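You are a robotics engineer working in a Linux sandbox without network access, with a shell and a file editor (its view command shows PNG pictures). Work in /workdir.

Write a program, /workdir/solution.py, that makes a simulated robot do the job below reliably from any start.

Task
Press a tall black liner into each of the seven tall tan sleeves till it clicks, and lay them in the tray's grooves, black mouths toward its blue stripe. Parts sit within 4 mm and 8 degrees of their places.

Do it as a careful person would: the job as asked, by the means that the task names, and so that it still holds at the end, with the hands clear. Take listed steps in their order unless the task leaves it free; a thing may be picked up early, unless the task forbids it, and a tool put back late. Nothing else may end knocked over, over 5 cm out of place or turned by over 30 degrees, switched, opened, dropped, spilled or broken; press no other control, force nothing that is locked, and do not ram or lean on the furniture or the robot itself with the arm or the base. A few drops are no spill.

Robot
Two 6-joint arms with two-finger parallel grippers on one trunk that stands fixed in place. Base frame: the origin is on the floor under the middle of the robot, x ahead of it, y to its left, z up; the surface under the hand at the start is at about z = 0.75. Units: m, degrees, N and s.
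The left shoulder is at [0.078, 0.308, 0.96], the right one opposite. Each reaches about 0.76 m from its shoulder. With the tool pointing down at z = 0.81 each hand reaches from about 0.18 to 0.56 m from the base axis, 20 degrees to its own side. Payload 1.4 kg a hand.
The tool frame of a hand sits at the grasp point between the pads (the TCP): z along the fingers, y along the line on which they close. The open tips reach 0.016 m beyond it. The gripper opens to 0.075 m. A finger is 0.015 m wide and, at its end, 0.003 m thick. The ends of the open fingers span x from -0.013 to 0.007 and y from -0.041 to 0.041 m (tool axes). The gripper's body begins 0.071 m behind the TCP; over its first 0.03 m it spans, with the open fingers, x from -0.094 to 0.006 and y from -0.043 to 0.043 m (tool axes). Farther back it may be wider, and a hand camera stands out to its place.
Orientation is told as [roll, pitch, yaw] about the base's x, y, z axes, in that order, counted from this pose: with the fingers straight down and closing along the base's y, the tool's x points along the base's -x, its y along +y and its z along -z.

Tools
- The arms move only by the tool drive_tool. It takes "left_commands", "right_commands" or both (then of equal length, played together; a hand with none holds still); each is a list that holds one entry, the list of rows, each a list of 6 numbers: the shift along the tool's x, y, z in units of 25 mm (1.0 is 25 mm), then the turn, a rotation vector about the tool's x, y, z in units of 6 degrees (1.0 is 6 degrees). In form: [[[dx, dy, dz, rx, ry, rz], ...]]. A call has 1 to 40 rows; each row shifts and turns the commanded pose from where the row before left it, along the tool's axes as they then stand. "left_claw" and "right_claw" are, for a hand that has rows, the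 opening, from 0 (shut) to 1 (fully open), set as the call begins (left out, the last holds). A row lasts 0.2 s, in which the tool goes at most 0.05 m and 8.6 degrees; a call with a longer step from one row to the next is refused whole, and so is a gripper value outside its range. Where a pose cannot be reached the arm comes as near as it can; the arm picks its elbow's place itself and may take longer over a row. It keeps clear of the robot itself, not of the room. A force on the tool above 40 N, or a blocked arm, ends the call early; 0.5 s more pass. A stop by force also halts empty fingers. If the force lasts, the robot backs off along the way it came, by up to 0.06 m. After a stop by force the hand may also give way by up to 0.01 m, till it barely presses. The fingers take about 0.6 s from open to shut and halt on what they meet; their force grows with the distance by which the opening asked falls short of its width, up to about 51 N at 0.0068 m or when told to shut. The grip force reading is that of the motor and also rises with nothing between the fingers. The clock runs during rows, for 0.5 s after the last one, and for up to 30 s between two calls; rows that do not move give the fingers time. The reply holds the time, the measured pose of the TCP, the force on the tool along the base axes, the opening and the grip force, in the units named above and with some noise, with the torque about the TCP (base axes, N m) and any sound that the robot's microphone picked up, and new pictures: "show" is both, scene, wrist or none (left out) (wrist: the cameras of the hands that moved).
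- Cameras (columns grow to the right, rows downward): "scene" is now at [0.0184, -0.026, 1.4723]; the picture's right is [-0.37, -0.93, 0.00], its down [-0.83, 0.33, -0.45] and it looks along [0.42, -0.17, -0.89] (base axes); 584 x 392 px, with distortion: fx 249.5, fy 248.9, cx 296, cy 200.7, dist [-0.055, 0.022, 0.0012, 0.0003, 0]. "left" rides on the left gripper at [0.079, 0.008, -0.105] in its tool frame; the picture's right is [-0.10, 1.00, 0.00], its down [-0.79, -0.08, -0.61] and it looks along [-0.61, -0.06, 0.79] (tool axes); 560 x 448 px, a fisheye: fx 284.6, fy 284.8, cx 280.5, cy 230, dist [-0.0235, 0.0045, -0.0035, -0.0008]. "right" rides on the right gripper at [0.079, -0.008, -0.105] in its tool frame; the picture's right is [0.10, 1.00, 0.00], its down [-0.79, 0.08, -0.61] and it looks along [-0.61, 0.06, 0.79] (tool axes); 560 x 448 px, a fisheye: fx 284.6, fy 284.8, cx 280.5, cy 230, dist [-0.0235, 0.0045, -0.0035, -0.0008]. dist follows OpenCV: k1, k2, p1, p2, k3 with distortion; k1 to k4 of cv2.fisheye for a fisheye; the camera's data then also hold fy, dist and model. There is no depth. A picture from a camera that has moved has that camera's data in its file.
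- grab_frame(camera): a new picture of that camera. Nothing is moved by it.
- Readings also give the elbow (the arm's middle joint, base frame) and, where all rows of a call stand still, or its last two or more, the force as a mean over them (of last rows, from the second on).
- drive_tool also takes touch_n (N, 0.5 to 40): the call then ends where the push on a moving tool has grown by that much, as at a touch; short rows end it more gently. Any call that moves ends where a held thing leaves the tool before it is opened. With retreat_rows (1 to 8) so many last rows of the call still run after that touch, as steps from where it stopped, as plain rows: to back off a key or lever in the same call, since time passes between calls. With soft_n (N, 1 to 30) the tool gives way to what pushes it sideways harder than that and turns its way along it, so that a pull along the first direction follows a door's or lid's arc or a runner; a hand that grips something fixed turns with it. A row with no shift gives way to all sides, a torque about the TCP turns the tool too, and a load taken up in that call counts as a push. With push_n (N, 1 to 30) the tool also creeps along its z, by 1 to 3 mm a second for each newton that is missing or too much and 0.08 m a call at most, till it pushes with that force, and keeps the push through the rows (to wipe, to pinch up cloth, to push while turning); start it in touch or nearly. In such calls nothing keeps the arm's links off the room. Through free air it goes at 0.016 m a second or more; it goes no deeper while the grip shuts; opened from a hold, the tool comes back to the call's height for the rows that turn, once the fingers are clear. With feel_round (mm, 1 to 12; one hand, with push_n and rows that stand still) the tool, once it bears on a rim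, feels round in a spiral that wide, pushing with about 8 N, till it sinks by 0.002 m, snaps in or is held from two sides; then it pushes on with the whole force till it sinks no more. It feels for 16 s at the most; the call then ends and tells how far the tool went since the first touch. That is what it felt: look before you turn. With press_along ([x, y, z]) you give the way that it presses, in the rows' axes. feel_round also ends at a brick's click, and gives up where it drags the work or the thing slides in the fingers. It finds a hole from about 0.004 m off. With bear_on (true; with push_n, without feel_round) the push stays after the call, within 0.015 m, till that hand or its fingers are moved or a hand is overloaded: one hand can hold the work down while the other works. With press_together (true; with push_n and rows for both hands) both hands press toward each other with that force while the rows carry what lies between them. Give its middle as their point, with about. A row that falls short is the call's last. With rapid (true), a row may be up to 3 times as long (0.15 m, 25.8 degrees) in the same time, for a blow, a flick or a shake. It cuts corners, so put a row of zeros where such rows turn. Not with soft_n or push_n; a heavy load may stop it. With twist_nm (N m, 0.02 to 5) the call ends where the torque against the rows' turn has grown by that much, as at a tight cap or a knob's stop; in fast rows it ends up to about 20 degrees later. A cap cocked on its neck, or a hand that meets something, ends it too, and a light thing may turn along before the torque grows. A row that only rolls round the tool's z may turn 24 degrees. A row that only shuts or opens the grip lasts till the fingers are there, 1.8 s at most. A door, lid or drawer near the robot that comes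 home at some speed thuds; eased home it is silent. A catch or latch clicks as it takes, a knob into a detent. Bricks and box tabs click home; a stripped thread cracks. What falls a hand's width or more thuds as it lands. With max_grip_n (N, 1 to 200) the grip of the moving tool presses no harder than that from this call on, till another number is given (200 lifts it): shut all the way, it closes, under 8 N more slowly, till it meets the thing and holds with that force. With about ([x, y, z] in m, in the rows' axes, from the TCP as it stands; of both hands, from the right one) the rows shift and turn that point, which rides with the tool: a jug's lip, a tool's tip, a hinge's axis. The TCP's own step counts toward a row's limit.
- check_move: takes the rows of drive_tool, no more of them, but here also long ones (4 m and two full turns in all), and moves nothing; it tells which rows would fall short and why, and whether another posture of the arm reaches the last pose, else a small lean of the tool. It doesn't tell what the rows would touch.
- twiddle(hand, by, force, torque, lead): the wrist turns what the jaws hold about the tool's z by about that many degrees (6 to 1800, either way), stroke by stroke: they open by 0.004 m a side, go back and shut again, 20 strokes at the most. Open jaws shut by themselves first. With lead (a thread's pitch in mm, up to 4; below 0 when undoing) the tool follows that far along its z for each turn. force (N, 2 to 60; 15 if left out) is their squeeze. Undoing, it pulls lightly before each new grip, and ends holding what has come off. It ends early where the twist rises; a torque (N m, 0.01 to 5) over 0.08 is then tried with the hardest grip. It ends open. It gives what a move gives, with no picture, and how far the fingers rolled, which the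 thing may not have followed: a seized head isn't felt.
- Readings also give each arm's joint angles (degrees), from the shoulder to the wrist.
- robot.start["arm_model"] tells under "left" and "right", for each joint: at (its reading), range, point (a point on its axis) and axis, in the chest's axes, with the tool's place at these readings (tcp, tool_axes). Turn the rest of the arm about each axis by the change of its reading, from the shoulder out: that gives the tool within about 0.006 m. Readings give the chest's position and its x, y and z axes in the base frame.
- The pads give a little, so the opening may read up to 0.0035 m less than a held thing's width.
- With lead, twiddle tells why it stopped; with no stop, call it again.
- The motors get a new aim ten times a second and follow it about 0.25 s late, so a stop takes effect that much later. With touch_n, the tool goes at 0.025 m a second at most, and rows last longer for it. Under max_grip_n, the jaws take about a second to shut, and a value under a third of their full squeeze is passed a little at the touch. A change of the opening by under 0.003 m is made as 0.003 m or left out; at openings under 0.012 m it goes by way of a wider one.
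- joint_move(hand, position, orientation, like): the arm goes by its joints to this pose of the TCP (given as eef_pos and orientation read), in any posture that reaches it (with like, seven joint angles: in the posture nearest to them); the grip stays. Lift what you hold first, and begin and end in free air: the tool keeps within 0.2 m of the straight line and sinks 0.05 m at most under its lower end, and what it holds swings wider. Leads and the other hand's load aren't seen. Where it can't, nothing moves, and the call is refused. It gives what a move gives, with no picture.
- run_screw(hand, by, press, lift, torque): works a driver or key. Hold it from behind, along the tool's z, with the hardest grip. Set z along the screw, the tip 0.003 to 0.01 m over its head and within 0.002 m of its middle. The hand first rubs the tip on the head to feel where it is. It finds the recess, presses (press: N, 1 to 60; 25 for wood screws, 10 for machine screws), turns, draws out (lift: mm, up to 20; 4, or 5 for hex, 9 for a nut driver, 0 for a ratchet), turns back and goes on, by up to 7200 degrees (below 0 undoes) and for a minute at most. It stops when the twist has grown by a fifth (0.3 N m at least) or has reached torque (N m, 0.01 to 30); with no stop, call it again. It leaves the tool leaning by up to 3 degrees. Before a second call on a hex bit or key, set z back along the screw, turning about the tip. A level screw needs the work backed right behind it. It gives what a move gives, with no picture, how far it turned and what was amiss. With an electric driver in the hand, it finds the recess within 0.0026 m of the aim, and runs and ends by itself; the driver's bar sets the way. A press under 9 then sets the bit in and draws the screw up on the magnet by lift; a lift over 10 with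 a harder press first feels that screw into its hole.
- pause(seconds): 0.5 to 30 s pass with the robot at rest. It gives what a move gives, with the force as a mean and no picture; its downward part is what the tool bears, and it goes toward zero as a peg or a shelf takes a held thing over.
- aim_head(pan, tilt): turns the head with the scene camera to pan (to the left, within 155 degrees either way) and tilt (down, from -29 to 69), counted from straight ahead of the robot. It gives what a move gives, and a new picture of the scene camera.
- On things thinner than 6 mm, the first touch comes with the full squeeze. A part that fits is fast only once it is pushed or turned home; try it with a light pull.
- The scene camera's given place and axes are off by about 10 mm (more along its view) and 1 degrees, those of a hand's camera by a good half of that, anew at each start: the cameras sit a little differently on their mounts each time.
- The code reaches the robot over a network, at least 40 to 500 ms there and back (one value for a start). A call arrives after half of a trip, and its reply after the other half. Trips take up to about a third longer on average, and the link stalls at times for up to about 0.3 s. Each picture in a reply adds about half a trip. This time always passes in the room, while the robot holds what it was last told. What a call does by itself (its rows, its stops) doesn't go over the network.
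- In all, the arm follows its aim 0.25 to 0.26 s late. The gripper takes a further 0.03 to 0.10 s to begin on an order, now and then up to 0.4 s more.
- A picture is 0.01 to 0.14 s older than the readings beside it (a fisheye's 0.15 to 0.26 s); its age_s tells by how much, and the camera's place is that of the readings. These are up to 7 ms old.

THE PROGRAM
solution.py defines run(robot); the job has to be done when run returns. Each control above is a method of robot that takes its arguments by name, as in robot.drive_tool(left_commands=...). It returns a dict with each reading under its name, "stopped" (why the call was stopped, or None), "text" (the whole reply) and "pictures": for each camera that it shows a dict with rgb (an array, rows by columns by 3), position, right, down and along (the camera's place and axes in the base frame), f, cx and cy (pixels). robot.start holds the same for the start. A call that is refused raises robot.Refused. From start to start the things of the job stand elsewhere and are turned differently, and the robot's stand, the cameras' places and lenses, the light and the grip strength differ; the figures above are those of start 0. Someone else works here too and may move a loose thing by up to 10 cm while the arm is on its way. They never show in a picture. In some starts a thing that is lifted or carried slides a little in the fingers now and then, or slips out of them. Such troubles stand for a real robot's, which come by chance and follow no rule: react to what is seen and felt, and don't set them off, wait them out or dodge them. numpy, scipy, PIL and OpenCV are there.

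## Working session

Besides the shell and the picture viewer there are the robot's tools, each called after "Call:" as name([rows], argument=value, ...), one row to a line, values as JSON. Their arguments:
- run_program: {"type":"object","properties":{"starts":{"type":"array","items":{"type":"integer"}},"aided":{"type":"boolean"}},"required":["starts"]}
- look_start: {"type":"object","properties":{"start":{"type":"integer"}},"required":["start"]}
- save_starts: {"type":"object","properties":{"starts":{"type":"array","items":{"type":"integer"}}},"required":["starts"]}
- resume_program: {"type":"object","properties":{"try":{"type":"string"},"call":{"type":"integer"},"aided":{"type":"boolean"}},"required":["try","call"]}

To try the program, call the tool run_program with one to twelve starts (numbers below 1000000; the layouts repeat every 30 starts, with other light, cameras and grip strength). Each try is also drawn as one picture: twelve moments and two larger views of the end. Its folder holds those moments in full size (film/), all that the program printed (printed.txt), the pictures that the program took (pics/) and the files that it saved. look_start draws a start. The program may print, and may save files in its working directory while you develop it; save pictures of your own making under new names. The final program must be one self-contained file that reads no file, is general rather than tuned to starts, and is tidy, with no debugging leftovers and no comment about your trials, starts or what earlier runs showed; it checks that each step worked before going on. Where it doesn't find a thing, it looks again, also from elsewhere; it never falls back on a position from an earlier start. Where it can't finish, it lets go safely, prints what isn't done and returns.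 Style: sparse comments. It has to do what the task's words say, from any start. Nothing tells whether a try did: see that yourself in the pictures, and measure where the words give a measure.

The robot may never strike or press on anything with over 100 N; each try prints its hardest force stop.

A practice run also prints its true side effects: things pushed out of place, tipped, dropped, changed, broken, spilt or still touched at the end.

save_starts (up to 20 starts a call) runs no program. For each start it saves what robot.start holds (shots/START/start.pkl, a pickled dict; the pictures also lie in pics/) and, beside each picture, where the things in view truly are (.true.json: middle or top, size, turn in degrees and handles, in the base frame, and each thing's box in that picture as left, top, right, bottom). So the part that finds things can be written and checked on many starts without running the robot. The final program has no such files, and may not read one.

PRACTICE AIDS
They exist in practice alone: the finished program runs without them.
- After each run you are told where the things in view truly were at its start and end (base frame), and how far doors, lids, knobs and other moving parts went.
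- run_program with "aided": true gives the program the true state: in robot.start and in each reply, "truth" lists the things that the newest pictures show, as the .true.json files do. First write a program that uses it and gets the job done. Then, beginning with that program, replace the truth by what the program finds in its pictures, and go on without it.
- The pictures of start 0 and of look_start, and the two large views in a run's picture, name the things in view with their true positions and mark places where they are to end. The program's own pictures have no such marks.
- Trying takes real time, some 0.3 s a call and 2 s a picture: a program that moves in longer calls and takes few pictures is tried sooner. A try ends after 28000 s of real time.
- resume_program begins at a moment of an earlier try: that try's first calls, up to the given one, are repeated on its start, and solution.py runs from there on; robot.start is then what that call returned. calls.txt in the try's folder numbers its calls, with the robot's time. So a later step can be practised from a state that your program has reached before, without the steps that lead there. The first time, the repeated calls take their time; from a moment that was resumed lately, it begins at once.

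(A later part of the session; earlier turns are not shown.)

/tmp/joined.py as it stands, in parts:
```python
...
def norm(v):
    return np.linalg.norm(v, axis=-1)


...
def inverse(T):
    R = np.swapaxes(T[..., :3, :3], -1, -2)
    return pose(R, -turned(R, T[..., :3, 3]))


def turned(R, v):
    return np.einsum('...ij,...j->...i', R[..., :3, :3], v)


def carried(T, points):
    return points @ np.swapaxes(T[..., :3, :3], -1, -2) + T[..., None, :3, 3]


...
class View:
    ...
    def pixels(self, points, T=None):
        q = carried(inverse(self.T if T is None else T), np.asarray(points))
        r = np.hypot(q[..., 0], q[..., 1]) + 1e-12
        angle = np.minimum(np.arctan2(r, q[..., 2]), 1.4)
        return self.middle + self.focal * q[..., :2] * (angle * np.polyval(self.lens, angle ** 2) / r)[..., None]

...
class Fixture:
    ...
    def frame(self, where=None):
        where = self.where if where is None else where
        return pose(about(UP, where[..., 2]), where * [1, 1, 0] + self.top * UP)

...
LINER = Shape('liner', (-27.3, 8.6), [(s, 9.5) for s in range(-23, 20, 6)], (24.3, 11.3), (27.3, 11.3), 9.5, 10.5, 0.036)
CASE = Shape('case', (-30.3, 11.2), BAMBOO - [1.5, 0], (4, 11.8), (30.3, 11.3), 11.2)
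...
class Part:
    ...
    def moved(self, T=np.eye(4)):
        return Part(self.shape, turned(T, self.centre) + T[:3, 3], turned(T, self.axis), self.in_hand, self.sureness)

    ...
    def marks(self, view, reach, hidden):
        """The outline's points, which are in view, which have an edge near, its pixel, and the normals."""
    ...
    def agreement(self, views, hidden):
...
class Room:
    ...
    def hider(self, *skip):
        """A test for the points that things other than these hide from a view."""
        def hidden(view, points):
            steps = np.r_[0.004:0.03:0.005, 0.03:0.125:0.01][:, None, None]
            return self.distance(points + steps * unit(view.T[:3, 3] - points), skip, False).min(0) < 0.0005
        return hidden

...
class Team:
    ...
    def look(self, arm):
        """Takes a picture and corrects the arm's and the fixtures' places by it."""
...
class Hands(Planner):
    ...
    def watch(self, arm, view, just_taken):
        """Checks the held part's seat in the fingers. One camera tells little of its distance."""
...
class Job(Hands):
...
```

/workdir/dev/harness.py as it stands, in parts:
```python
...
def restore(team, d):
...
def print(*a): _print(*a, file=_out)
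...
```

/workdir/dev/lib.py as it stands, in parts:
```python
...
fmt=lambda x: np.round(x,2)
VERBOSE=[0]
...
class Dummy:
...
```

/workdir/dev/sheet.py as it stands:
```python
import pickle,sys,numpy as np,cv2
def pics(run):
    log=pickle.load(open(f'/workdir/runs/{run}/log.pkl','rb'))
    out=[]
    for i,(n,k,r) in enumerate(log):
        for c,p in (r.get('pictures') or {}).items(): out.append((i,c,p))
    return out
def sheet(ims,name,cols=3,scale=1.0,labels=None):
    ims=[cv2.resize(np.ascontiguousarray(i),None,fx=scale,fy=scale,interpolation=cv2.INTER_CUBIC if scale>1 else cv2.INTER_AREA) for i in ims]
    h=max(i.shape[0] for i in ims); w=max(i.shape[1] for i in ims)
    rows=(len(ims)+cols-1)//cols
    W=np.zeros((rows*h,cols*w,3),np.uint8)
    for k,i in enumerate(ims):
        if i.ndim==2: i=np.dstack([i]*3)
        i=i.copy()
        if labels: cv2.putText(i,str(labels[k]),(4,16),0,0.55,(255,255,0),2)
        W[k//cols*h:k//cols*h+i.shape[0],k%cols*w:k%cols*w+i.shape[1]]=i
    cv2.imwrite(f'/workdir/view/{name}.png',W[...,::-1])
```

```bash
cd /workdir/dev; cat >> lib.py <<'EOF'
class Run:
    """replays the looks of a run of x10"""
    def __init__(s,name):
        s.dir=glob.glob(f'/workdir/runs/{name}')[0]; s.start=int(s.dir.split('start')[-1])
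        s.log=pickle.load(open(s.dir+'/log.pkl','rb')); s.looks=pickle.load(open(s.dir+'/looks.pkl','rb'))
        s.first=int(open(s.dir+'/out.txt').read().split('[')[1].split(']')[0])-1 if s.log[0][2]['clock']>0 else 0
        s.files={}
        for f in glob.glob(s.dir+'/pics/*.json'):
            if 'true' not in f:
                m=json.load(open(f)); s.files[(f.split('_')[-1][:-5],tuple(np.round(m['position'],5)),round(m.get('age_s',0),3))]=f[:-4]+'png'
        s.states=sorted(int(f.split('state')[-1][:-4]) for f in glob.glob(s.dir+'/state*.pkl'))
        s.begin=s.log[0][2] if not s.first else pickle.load(open(f'/workdir/shots/{s.start}/start.pkl','rb'))
    def reply(s,n):
        r=dict(s.log[n-s.first][2]); r['pictures']={c:dict(p,rgb=cv2.imread(s.files[c,tuple(np.round(p['position'],5)),round(p.get('age_s',0),3)])[...,::-1].copy()) for c,p in r['pictures'].items()}
        return r
    def state(s,n):
        n=max([k for k in s.states if k<=n] or s.states[:1]); return pickle.load(open(f'{s.dir}/state{n}.pkl','rb'))
    def team(s,n):
        team=Job(Dummy(s.begin)); st=s.state(n)
        restore(team,dict(copy.deepcopy(s.looks[n][1]),mat=st['mat'],clutter=st['clutter']) if n in s.looks else st)
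        for a in team.arms: a.reply=s.reply(n)
        return team
    def at(s,n):
        team=s.team(n); arm=getattr(team,s.looks[n][0]); v=VERBOSE[0]; VERBOSE[0]=0; view=team.look(arm); VERBOSE[0]=v
        return team,arm,view
    def truth(s,n): return s.log[n-s.first][2].get('truth') or []
    def latest(s,n,name):
        for k in [*range(n,s.first-1,-1),*range(n,s.first+len(s.log))]:
            for t in s.truth(k):
                if t['name'].startswith(name): return t
    def to_true(s,room,n): return to_true(room,[s.latest(n,'striped'),s.latest(n,'liner rack')])
def crop(v,parts,hid,k=3,half=75,centre=None,fixtures=()):
    img=cv2.resize(v.rgb.clip(0,255).astype(np.uint8),None,fx=k,fy=k,interpolation=cv2.INTER_CUBIC); img=(255*(img/255.)**.8).astype(np.uint8)
    dots=[(u,(255,0,0),1) for f in fixtures for u in v.pixels(carried(f.frame(),f.points))]
    for p in parts:
        pts,seen,found,pix,_=p.marks(v,3,hid)
        dots+=[(u,(0,255,0),2) for u in v.pixels(pts[seen])]+[(u,(255,0,255),1) for u in pix[found]]
    for u,c,r in dots: cv2.circle(img,tuple(np.round((u+.5)*k-.5).astype(int).tolist()),r,c,-1)
    u,w=np.clip((v.pixels((parts[0].centre if centre is None else centre)[None])[0]*k).astype(int),0,[560*k,448*k])
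    return cv2.copyMakeBorder(img,*[half*k]*4,0)[w:w+2*half*k,u:u+2*half*k][::-1,::-1]
EOF
cat > h1.py <<'EOF'
# held estimates against the truth: python h1.py run [all]
from lib import *
R=Run(sys.argv[1]); last=None; rows=[]
for n,(side,d) in sorted(R.looks.items()):
    if not d['arms'][side=='left'][3]: last=None; continue
    team,arm,v=R.at(n); T=R.to_true(team.room,n); before=arm.held.moved()
    fresh=last is None
    try: team.watch(arm,v,fresh); slid=''
    except Slid: slid='SLID'
    p=arm.held.moved(v.tool).moved(T)
    c=p.centre-(p.shape is CASE)*.0015*p.axis
    ts=[t for t in R.truth(n) if ('liner' if p.shape is LINER else 'sleeve') in t['name'] and 'tall' in t['name']]
    t=min(ts,key=lambda t:norm(c-t['centre']),default=None)
    if t is None or norm(c-t['centre'])>.03: print(n,'no truth',slid); last=1; continue
    true=carried(inverse(T@v.tool),np.array([t['centre']]))[0]*1e3
    e=(turned(inverse(T@v.tool),c-t['centre']))*1e3; tilt=np.degrees(np.arccos(abs(p.axis[2])))-min(t['tilt'],180-t['tilt'])
    rows.append([*e,tilt])
    if slid or norm(e)>3 or abs(tilt)>3.5 or len(sys.argv)>2:
        print(n,'*' if fresh else ' ',p.shape.name,'true',fmt(true),'err',fmt(e),'tilt err',fmt(tilt),'change',fmt((arm.held.centre-before.centre)*1e3),fmt(np.degrees(np.arccos(np.clip(arm.held.axis@before.axis,-1,1)))),slid)
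    last=1
rows=np.array(rows); print(len(rows),'mean',rows.mean(0),'sd',rows.std(0))
EOF
(python h1.py 026_start2 > /tmp/o2 2>&1 &) ; python h1.py 026_start5; sleep 3; cat /tmp/o2
```

```text
31   sleeve true [-3.69  0.33 24.95] err [ 0.12 -0.37 -3.14] tilt err 0.66 change [0. 0. 0.] 0.0 
32   sleeve true [-4.37 -0.18 24.88] err [ 0.79  0.14 -3.07] tilt err 1.16 change [0. 0. 0.] 0.0 
82   case true [15.81  1.22 23.14] err [ 2.69 -1.31 -0.19] tilt err 0.95 change [ 0.  0. -0.] 0.0 
166   case true [15.69  0.56 24.23] err [ 2.73 -0.59 -1.12] tilt err 0.79 change [0. 0. 0.] 0.0 
198 * sleeve true [-3.64  1.74 21.72] err [ 1.71 -1.66 -3.61] tilt err 2.8 change [ 2.69  0.08 -2.08] 2.57 SLID
201   sleeve true [-1.11 -0.03 20.91] err [ 0.25  0.18 -3.41] tilt err 2.53 change [ 1.08  0.07 -0.61] 0.87 
202   sleeve true [-1.07 -0.23 21.82] err [ 0.21  0.38 -4.32] tilt err 2.22 change [-0.  0.  0.] 0.0 
286   case true [-11.95   0.5   27.1 ] err [10.86 -0.49  9.33] tilt err -27.02 change [9.97 0.03 8.97] 26.93 SLID
288   case true [-14.15   1.88  28.34] err [13.07 -1.88  8.09] tilt err -27.63 change [0. 0. 0.] 0.0 
289   case true [-12.2    1.61  29.06] err [11.11 -1.6   7.37] tilt err -26.9 change [ 0.  0. -0.] 0.0 
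330   case true [-6.44  0.25  9.79] err [ 2.96 -0.36 -1.61] tilt err -9.68 change [ 2.52 -0.14 -1.16] 9.96 SLID
331   case true [-6.38 -0.22 10.44] err [ 0.58  0.12 -0.85] tilt err 5.7 change [-2.27  0.    1.29] 4.53 SLID
332   case true [-6.85  0.03  9.7 ] err [ 1.05 -0.13 -0.12] tilt err 4.84 change [-0.  0.  0.] 0.0 
333   case true [-6.56  0.34 10.24] err [ 0.76 -0.44 -0.66] tilt err 5.98 change [ 0. -0.  0.] 0.0 
347 * sleeve true [-4.02 -1.64 19.56] err [ 3.63  1.75 -2.54] tilt err 1.11 change [ 2.1   0.1  -2.51] 2.15 SLID
348   sleeve true [-1.18 -0.16 20.8 ] err [ 0.8   0.26 -3.78] tilt err 2.23 change [ 0. -0. -0.] 0.0 
349   sleeve true [-0.32 -0.25 20.42] err [-0.07  0.35 -3.4 ] tilt err 1.82 change [0. 0. 0.] 0.0 
434 * sleeve true [-7.76 -1.78 20.79] err [2.61 1.78 0.69] tilt err 0.3 change [-0.84  0.   -0.57] 0.15 
468 * liner true [-6.71  0.16 15.48] err [ 3.55 -0.19  4.62] tilt err -12.47 change [ 4.37 -0.03  2.87] 12.56 SLID
470   liner true [-7.04 -0.47 15.75] err [3.88 0.44 4.35] tilt err 12.94 change [ 0. -0.  0.] 0.0 
471   liner true [-7.22 -0.39 15.99] err [4.06 0.36 4.11] tilt err 13.06 change [-0. -0.  0.] 0.0 
479   liner true [-6.72 -0.88 15.68] err [3.56 0.84 4.42] tilt err 12.68 change [0. 0. 0.] 0.0 
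486   liner true [-6.96 -1.1  16.32] err [3.81 1.07 3.78] tilt err 13.11 change [ 0. -0. -0.] 0.0 
504 * liner true [-5.02 -0.03 17.07] err [2.38 0.02 3.37] tilt err 5.76 change [0.52 0.02 0.34] 0.11 
505   liner true [-4.76 -0.9  17.37] err [2.07 0.88 2.89] tilt err 6.36 change [0.47 0.01 0.17] 0.49 
563   case true [-2.76 -3.39 22.35] err [-0.04  3.32 -0.59] tilt err -0.01 change [-0.  0. -0.] 0.0 
564   case true [-2.93 -3.18 22.33] err [ 0.13  3.11 -0.57] tilt err -0.01 change [0. 0. 0.] 0.0 
766   case true [-6.16 -0.1   9.51] err [ 4.16 -0.   -1.77] tilt err -8.86 change [ 3.09 -0.12 -1.75] 8.98 SLID
767   case true [-4.82  0.41 10.07] err [ 0.09 -0.45 -0.58] tilt err 5.5 change [-2.68  0.06  1.67] 3.55 SLID
768   case true [-5.79  0.55  9.37] err [ 1.06 -0.59  0.12] tilt err 4.81 change [-0. -0.  0.] 0.0 
769   case true [-5.22 -0.02  9.59] err [ 0.48 -0.01 -0.1 ] tilt err 5.91 change [0. 0. 0.] 0.0 
110 mean [ 0.86 -0.01 -0.15  0.16] sd [2.22 0.88 2.06 5.67]
81   case true [19.23 -3.01 25.4 ] err [-1.53  2.9  -3.12] tilt err -0.04 change [0. 0. 0.] 0.0 
82   case true [18.26 -3.55 25.  ] err [-0.56  3.44 -2.71] tilt err -0.06 change [-0.  0.  0.] 0.0 
97 * case true [-9.18  1.82 10.22] err [ 4.59 -1.77  0.77] tilt err -0.19 change [0.07 0.04 0.01] 0.09 
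205   sleeve true [-1.43  0.06 21.4 ] err [-5.19 -0.07 -2.14] tilt err 11.27 change [-3.9   0.02 -2.14] 11.46 SLID
206   sleeve true [-0.97  0.33 21.33] err [-1.69 -0.31  0.43] tilt err -1.69 change [3.96 0.03 2.5 ] 12.99 SLID
207   sleeve true [-1.55  0.78 21.33] err [-4.93 -0.68 -2.13] tilt err 10.57 change [-3.82  0.08 -2.56] 12.41 SLID
208   sleeve true [-1.73  0.7  21.9 ] err [-4.75 -0.6  -2.7 ] tilt err 11.1 change [0. 0. 0.] 0.0 
209   sleeve true [-1.03  0.93 21.4 ] err [-4.67 -0.66 -3.58] tilt err 10.1 change [ 0.78  0.16 -1.39] 0.99 
216   sleeve true [-0.89  0.56 21.52] err [-3.84 -0.09 -4.97] tilt err 9.72 change [ 0.97  0.2  -1.26] 0.64 
223   sleeve true [-1.18  0.86 21.2 ] err [-3.55 -0.39 -4.65] tilt err 9.39 change [0. 0. 0.] 0.0 
240 * sleeve true [-3.27 -0.88 22.26] err [-1.14  1.34 -5.52] tilt err -9.67 change [ 0.32 -0.01  0.18] 0.07 
241   sleeve true [-2.61 -0.47 22.25] err [-2.12  0.94 -5.69] tilt err -9.83 change [0. 0. 0.] 0.0 
343   case true [-5.47  0.07 10.25] err [ 3.15  0.03 -2.94] tilt err -0.03 change [ 3.13  0.08 -2.87] 0.23 SLID
344   case true [-5.21  0.61 10.09] err [ 0.23 -0.55 -0.68] tilt err -0.13 change [-2.66 -0.04  2.11] 0.22 SLID
523   case true [-10.65   2.49  24.  ] err [-0.51 -2.56  1.59] tilt err -0.06 change [0. 0. 0.] 0.0 
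555 * sleeve true [-13.31   2.11  26.08] err [-0.24 -1.91 -1.43] tilt err -0.52 change [-1.25  0.2  -0.74] 7.89 SLID
647   case true [-5.13  0.47 10.98] err [-0.1  -0.42 -0.43] tilt err -13.04 change [ 0.11 -0.01  0.24] 13.37 SLID
648   case true [-5.45  0.01 11.65] err [-0.71 -0.01  0.26] tilt err 7.73 change [-0.86 -0.03  1.24] 5.38 SLID
649   case true [-5.71  0.36 10.59] err [-0.45 -0.35  1.32] tilt err 7.84 change [0. 0. 0.] 0.0 
650   case true [-6.    0.38 10.57] err [-0.15 -0.37  1.35] tilt err 7.71 change [ 0. -0.  0.] 0.0 
666   sleeve true [-3.97  0.41 18.2 ] err [-1.02 -0.3  -0.21] tilt err -0.29 change [ 1.5   0.07 -0.55] 3.2 SLID
687 * liner true [-5.24  1.5  21.53] err [-1.53 -1.51  2.69] tilt err 0.49 change [ 0.74 -0.01  0.43] 0.66 
688   liner true [-4.96  1.   21.98] err [-1.81 -1.01  2.24] tilt err 0.52 change [-0.  0.  0.] 0.0 
117 mean [-0.38 -0.15 -0.37  0.56] sd [1.45 0.91 1.42 3.23]
```

```bash
cd /workdir/dev; cat > h2.py <<'EOF'
# held part before and after watch: python h2.py run:call ...
from lib import *
ims=[];lab=[];Rs={}
for a in sys.argv[1:]:
    r,n=a.split(':'); n=int(n); R=Rs.setdefault(r,Rs.get(r) or Run(r)); team,arm,v=R.at(n); hid=team.room.hider()
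    p=arm.held.moved(v.tool); c=p.centre; ims.append(crop(v,[p],hid,2,75)); lab.append(f'{n} {p.agreement([v],hid)[1]:.2f}')
    try: team.watch(arm,v,n-1 not in R.looks and not any(k in R.looks and R.looks[k][1]['arms'][arm.side=='left'][3] for k in range(n-4,n)))
    except Slid: pass
    p=arm.held.moved(v.tool); ims.append(crop(v,[p],hid,2,75,c)); lab.append(f'{p.agreement([v],hid)[1]:.2f}')
sheet(ims,'a',6,1,lab)
EOF
python h2.py 026_start5:{198,286,330,347,468,766} 026_start2:{205,343,555,647,666,240}
```

```text
(no output)
```

View /workdir/view/a.png

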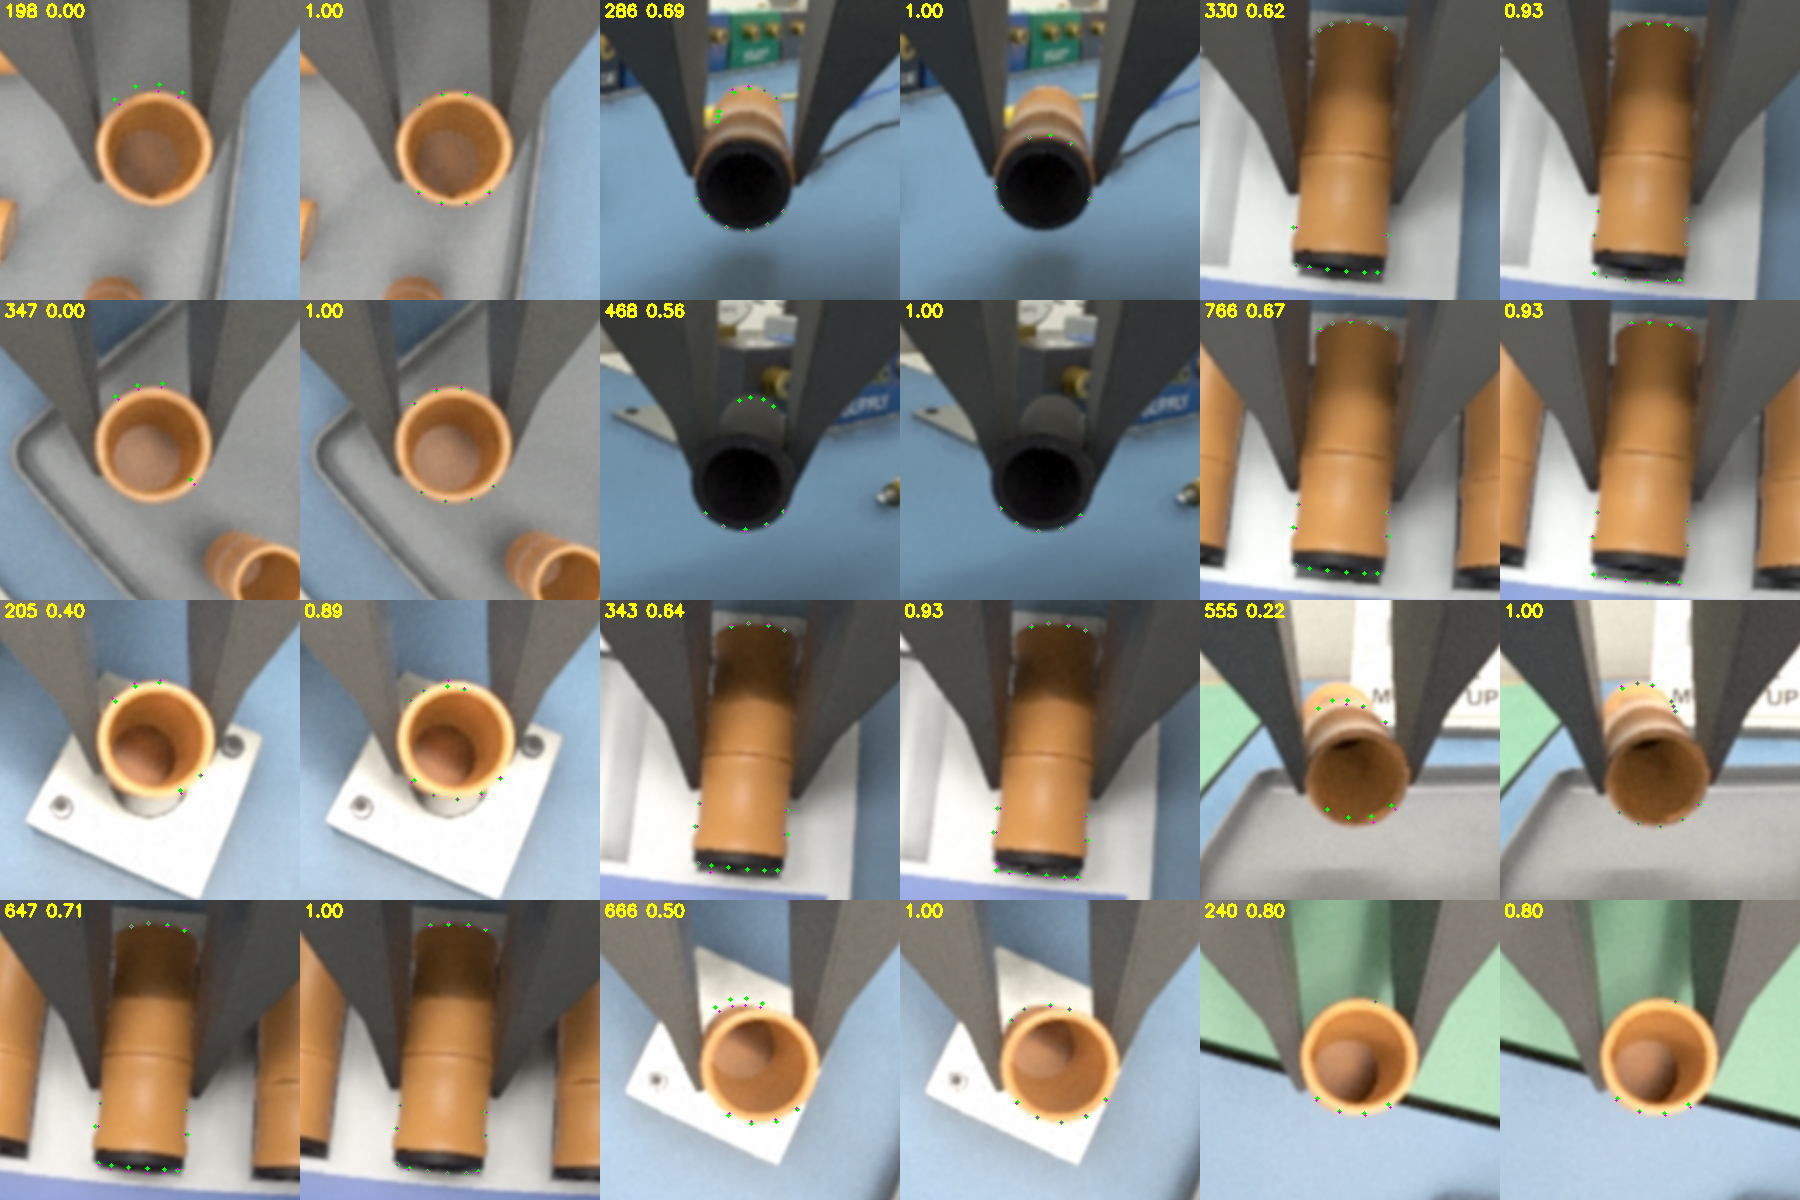

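```bash
cd /workdir/dev; (for s in 0 1 3; do echo "== $s"; python h1.py 026_start$s; done > /tmp/o2 2>&1 &) ; for s in 4 8; do echo "== $s"; python h1.py 026_start$s; done | cut -c1-140; sleep 25; cut -c1-140 /tmp/o2
```

```text
== 4
96 * sleeve true [-2.26 -2.02 21.02] err [ 1.41  2.07 -3.99] tilt err 2.1 change [ 2.23  0.05 -2.31] 2.15 SLID
99   sleeve true [-2.13 -0.4  20.22] err [ 1.27  0.45 -3.19] tilt err 1.73 change [0. 0. 0.] 0.0 
100   sleeve true [-1.54 -0.67 20.66] err [ 0.69  0.72 -3.64] tilt err 1.01 change [0. 0. 0.] 0.0 
107   sleeve true [-1.32 -0.35 20.64] err [ 0.47  0.4  -3.62] tilt err 1.27 change [0. 0. 0.] 0.0 
194 * liner true [-8.91 -1.12 17.9 ] err [ 0.48  1.14 -2.86] tilt err 0.24 change [-1.06  0.02 -0.78] 0.18 
269 * liner true [-4.45 -0.16 15.29] err [-2.87  0.13  1.41] tilt err 0.6 change [-0.25 -0.03 -0.2 ] 0.37 
319 * sleeve true [-3.69 -0.98 21.71] err [ 2.26  1.01 -3.07] tilt err 0.36 change [ 1.5   0.04 -3.09] 1.44 SLID
320   sleeve true [-3.25 -0.36 22.11] err [ 2.95  0.45 -3.15] tilt err -1.14 change [1.14 0.06 0.32] 1.34 
321   sleeve true [-2.88 -0.56 21.95] err [ 2.58  0.66 -2.99] tilt err -1.11 change [ 0. -0.  0.] 0.0 
359   liner true [-7.71  0.33 18.65] err [-0.46 -0.28 -1.01] tilt err -0.5 change [0.99 0.03 1.09] 1.17 SLID
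74 mean [ 0.08  0.14 -0.75  0.19] sd [1.12 0.62 1.35 0.68]
== 8
82   case true [16.47 -0.19 26.  ] err [-0.26  0.24  0.11] tilt err 0.21 change [ 0.97 -0.03  1.76] 3.2 SLID
198   case true [-4.91  0.14  9.18] err [ 2.05 -0.21 -2.03] tilt err -13.18 change [ 2.29 -0.02 -1.18] 13.39 SLID
199   case true [-5.4   1.4   7.62] err [-0.32 -1.44  1.51] tilt err 9.85 change [-2.82  0.02  1.89] 3.54 SLID
200   case true [-5.32 -0.73  8.65] err [-0.41  0.68  0.48] tilt err 9.55 change [0. 0. 0.] 0.0 
201   case true [-5.41 -0.37  8.72] err [-0.31  0.33  0.41] tilt err 9.76 change [0. 0. 0.] 0.0 
221   sleeve true [-6.84 -0.33 24.88] err [ 1.86  0.35 -3.58] tilt err 0.66 change [ 0. -0.  0.] 0.0 
222   sleeve true [-7.09  0.06 24.37] err [ 2.11 -0.04 -3.07] tilt err 1.05 change [0. 0. 0.] 0.0 
230   sleeve true [-6.98 -0.41 25.01] err [ 2.    0.43 -3.71] tilt err 0.97 change [0. 0. 0.] 0.0 
239   sleeve true [-7.1  -0.79 24.72] err [ 2.12  0.81 -3.42] tilt err 1.03 change [0. 0. 0.] 0.0 
257 * sleeve true [-7.65  0.2  26.81] err [ 2.92 -0.19 -5.33] tilt err -0.3 change [ 0.25 -0.    0.18] 0.05 
258   sleeve true [-7.36  0.7  26.88] err [ 2.38 -0.68 -5.58] tilt err -1.74 change [0. 0. 0.] 0.0 
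455 * sleeve true [-2.37 -0.01 20.41] err [ 3.11  0.08 -3.56] tilt err 3.46 change [ 3.11  0.07 -2.09] 3.12 SLID
456   sleeve true [ 0.15 -0.34 21.25] err [ 0.6   0.41 -4.39] tilt err 3.07 change [0. 0. 0.] 0.0 
457   sleeve true [ 0.07 -0.69 20.36] err [ 0.68  0.76 -3.51] tilt err 2.94 change [0. 0. 0.] 0.0 
543   sleeve true [-8.93  0.22 19.95] err [ 1.9  -0.3  -2.51] tilt err -0.55 change [-0.04 -0.04  0.34] 1.82 
100 mean [ 0.37  0.05 -0.61  0.44] sd [1.01 0.7  1.42 2.29]
== 0
28 * sleeve true [-3.33 -1.29 24.19] err [ 0.07  1.06 -2.67] tilt err 1.77 change [ 2.18 -0.23 -2.44] 1.35 SLID
114 * sleeve true [-6.66 -0.13 23.52] err [ 2.69 -0.09 -3.24] tilt err 0.99 change [ 1.75 -0.22 -2.19] 1.3 SLID
172   case true [-6.48  3.23 19.74] err [ 1.31 -3.2  -0.06] tilt err 0.85 change [-0. -0.  0.] 0.0 
186 * case true [-9.65  3.99  9.21] err [ 2.97 -4.04  0.85] tilt err -0.76 change [ 0.56 -0.05  0.2 ] 0.16 
275 * case true [-8.81  1.02  9.64] err [ 3.4  -1.05  1.18] tilt err -0.85 change [ 0.33 -0.03 -0.05] 0.14 
382   case true [-4.31 -0.41 11.03] err [0.43 0.34 0.82] tilt err -5.69 change [ 1.01 -0.07  0.95] 5.85 SLID
383   case true [-5.34 -0.45 11.13] err [0.27 0.39 0.5 ] tilt err 1.91 change [-1.22  0.03 -0.15] 2.93 SLID
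384   case true [-5.   -0.   10.91] err [-0.07 -0.06  0.72] tilt err 8.71 change [ 0. -0.  0.] 0.0 
385   case true [-5.06  0.08 11.26] err [-0.01 -0.14  0.38] tilt err 8.88 change [ 0. -0.  0.] 0.0 
498 * sleeve true [-7.92  1.93 20.45] err [ 0.46 -1.93 -2.74] tilt err -0.47 change [-0.83  0.   -0.56] 0.34 
585   case true [-6.75 -0.76 14.01] err [0.82 0.91 0.22] tilt err 0.84 change [-0.83  0.09  2.35] 3.45 SLID
103 mean [ 0.01  0.13 -0.27  0.57] sd [0.95 0.86 0.97 1.51]
== 1
177   case true [-15.01  -2.8   25.95] err [ 1.66  2.8  -1.06] tilt err 0.99 change [-0. -0.  0.] 0.0 
345   case true [-1.38 -1.47 21.05] err [-2.77  1.48 -1.3 ] tilt err 0.95 change [-0.  0.  0.] 0.0 
632   case true [-6.01 -0.51 10.76] err [ 4.58  0.47 -2.35] tilt err -16.81 change [ 3.43 -0.09 -1.46] 16.77 SLID
634   case true [-4.77 -2.43  9.79] err [ 3.34  2.39 -1.38] tilt err -16.55 change [-0.  0.  0.] 0.0 
635   case true [-5.31 -2.19  9.57] err [0.19 2.26 2.45] tilt err -8.55 change [-3.58  0.11  3.43] 8.46 SLID
637   case true [-4.8  -0.05 10.73] err [-0.32  0.12  1.29] tilt err 7.21 change [0. 0. 0.] 0.0 
638   case true [-5.74  0.07 10.85] err [ 0.62 -0.    1.18] tilt err 8.82 change [0. 0. 0.] 0.0 
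91 mean [-0.03  0.35 -0.19 -0.13] sd [1.16 0.89 0.79 2.99]
== 3
166 * sleeve true [-5.5  -0.45 22.07] err [ 2.56  0.28 -3.7 ] tilt err -0.83 change [ 0.   -0.17 -3.96] 0.12 SLID
167   sleeve true [-5.29  0.09 22.23] err [ 2.36 -0.26 -3.85] tilt err -0.64 change [ 0. -0.  0.] 0.0 
168   sleeve true [-4.66 -0.09 21.03] err [ 1.73 -0.08 -2.66] tilt err 0.01 change [ 0. -0.  0.] 0.0 
186 * liner true [-4.53 -0.68 15.56] err [-2.59  0.74  1.86] tilt err 1.46 change [ 0.15  0.07 -0.03] 1.14 
238   sleeve true [-13.41  -0.36  27.18] err [ 1.79  0.24 -3.29] tilt err 0.75 change [ 0. -0.  0.] 0.0 
239   sleeve true [-12.79  -0.6   26.65] err [ 1.18  0.48 -2.76] tilt err -0.23 change [0. 0. 0.] 0.0 
467   case true [-3.04  0.2  21.34] err [10.54 -0.46  4.78] tilt err -23.89 change [10.5  -0.13  4.78] 24.14 SLID
469   case true [-2.98 -0.09 20.78] err [10.48 -0.17  5.34] tilt err -23.78 change [ 0. -0.  0.] 0.0 
470   case true [-4.24  0.3  20.62] err [11.75 -0.56  5.49] tilt err -23.77 change [ 0. -0.  0.] 0.0 
520 * sleeve true [ 5.71 -1.87 21.36] err [ 1.27  1.7  -4.41] tilt err 0.05 change [-1.55 -0.17 -0.57] 0.19 
521   sleeve true [ 5.27 -0.73 20.26] err [ 1.72  0.56 -3.31] tilt err 0.1 change [-0.  0.  0.] 0.0 
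522   sleeve true [ 5.08 -0.5  20.39] err [ 1.91  0.33 -3.44] tilt err -0.15 change [-0. -0.  0.] 0.0 
82 mean [ 0.65  0.26 -0.33 -0.57] sd [2.24 0.6  1.65 4.6 ]
```

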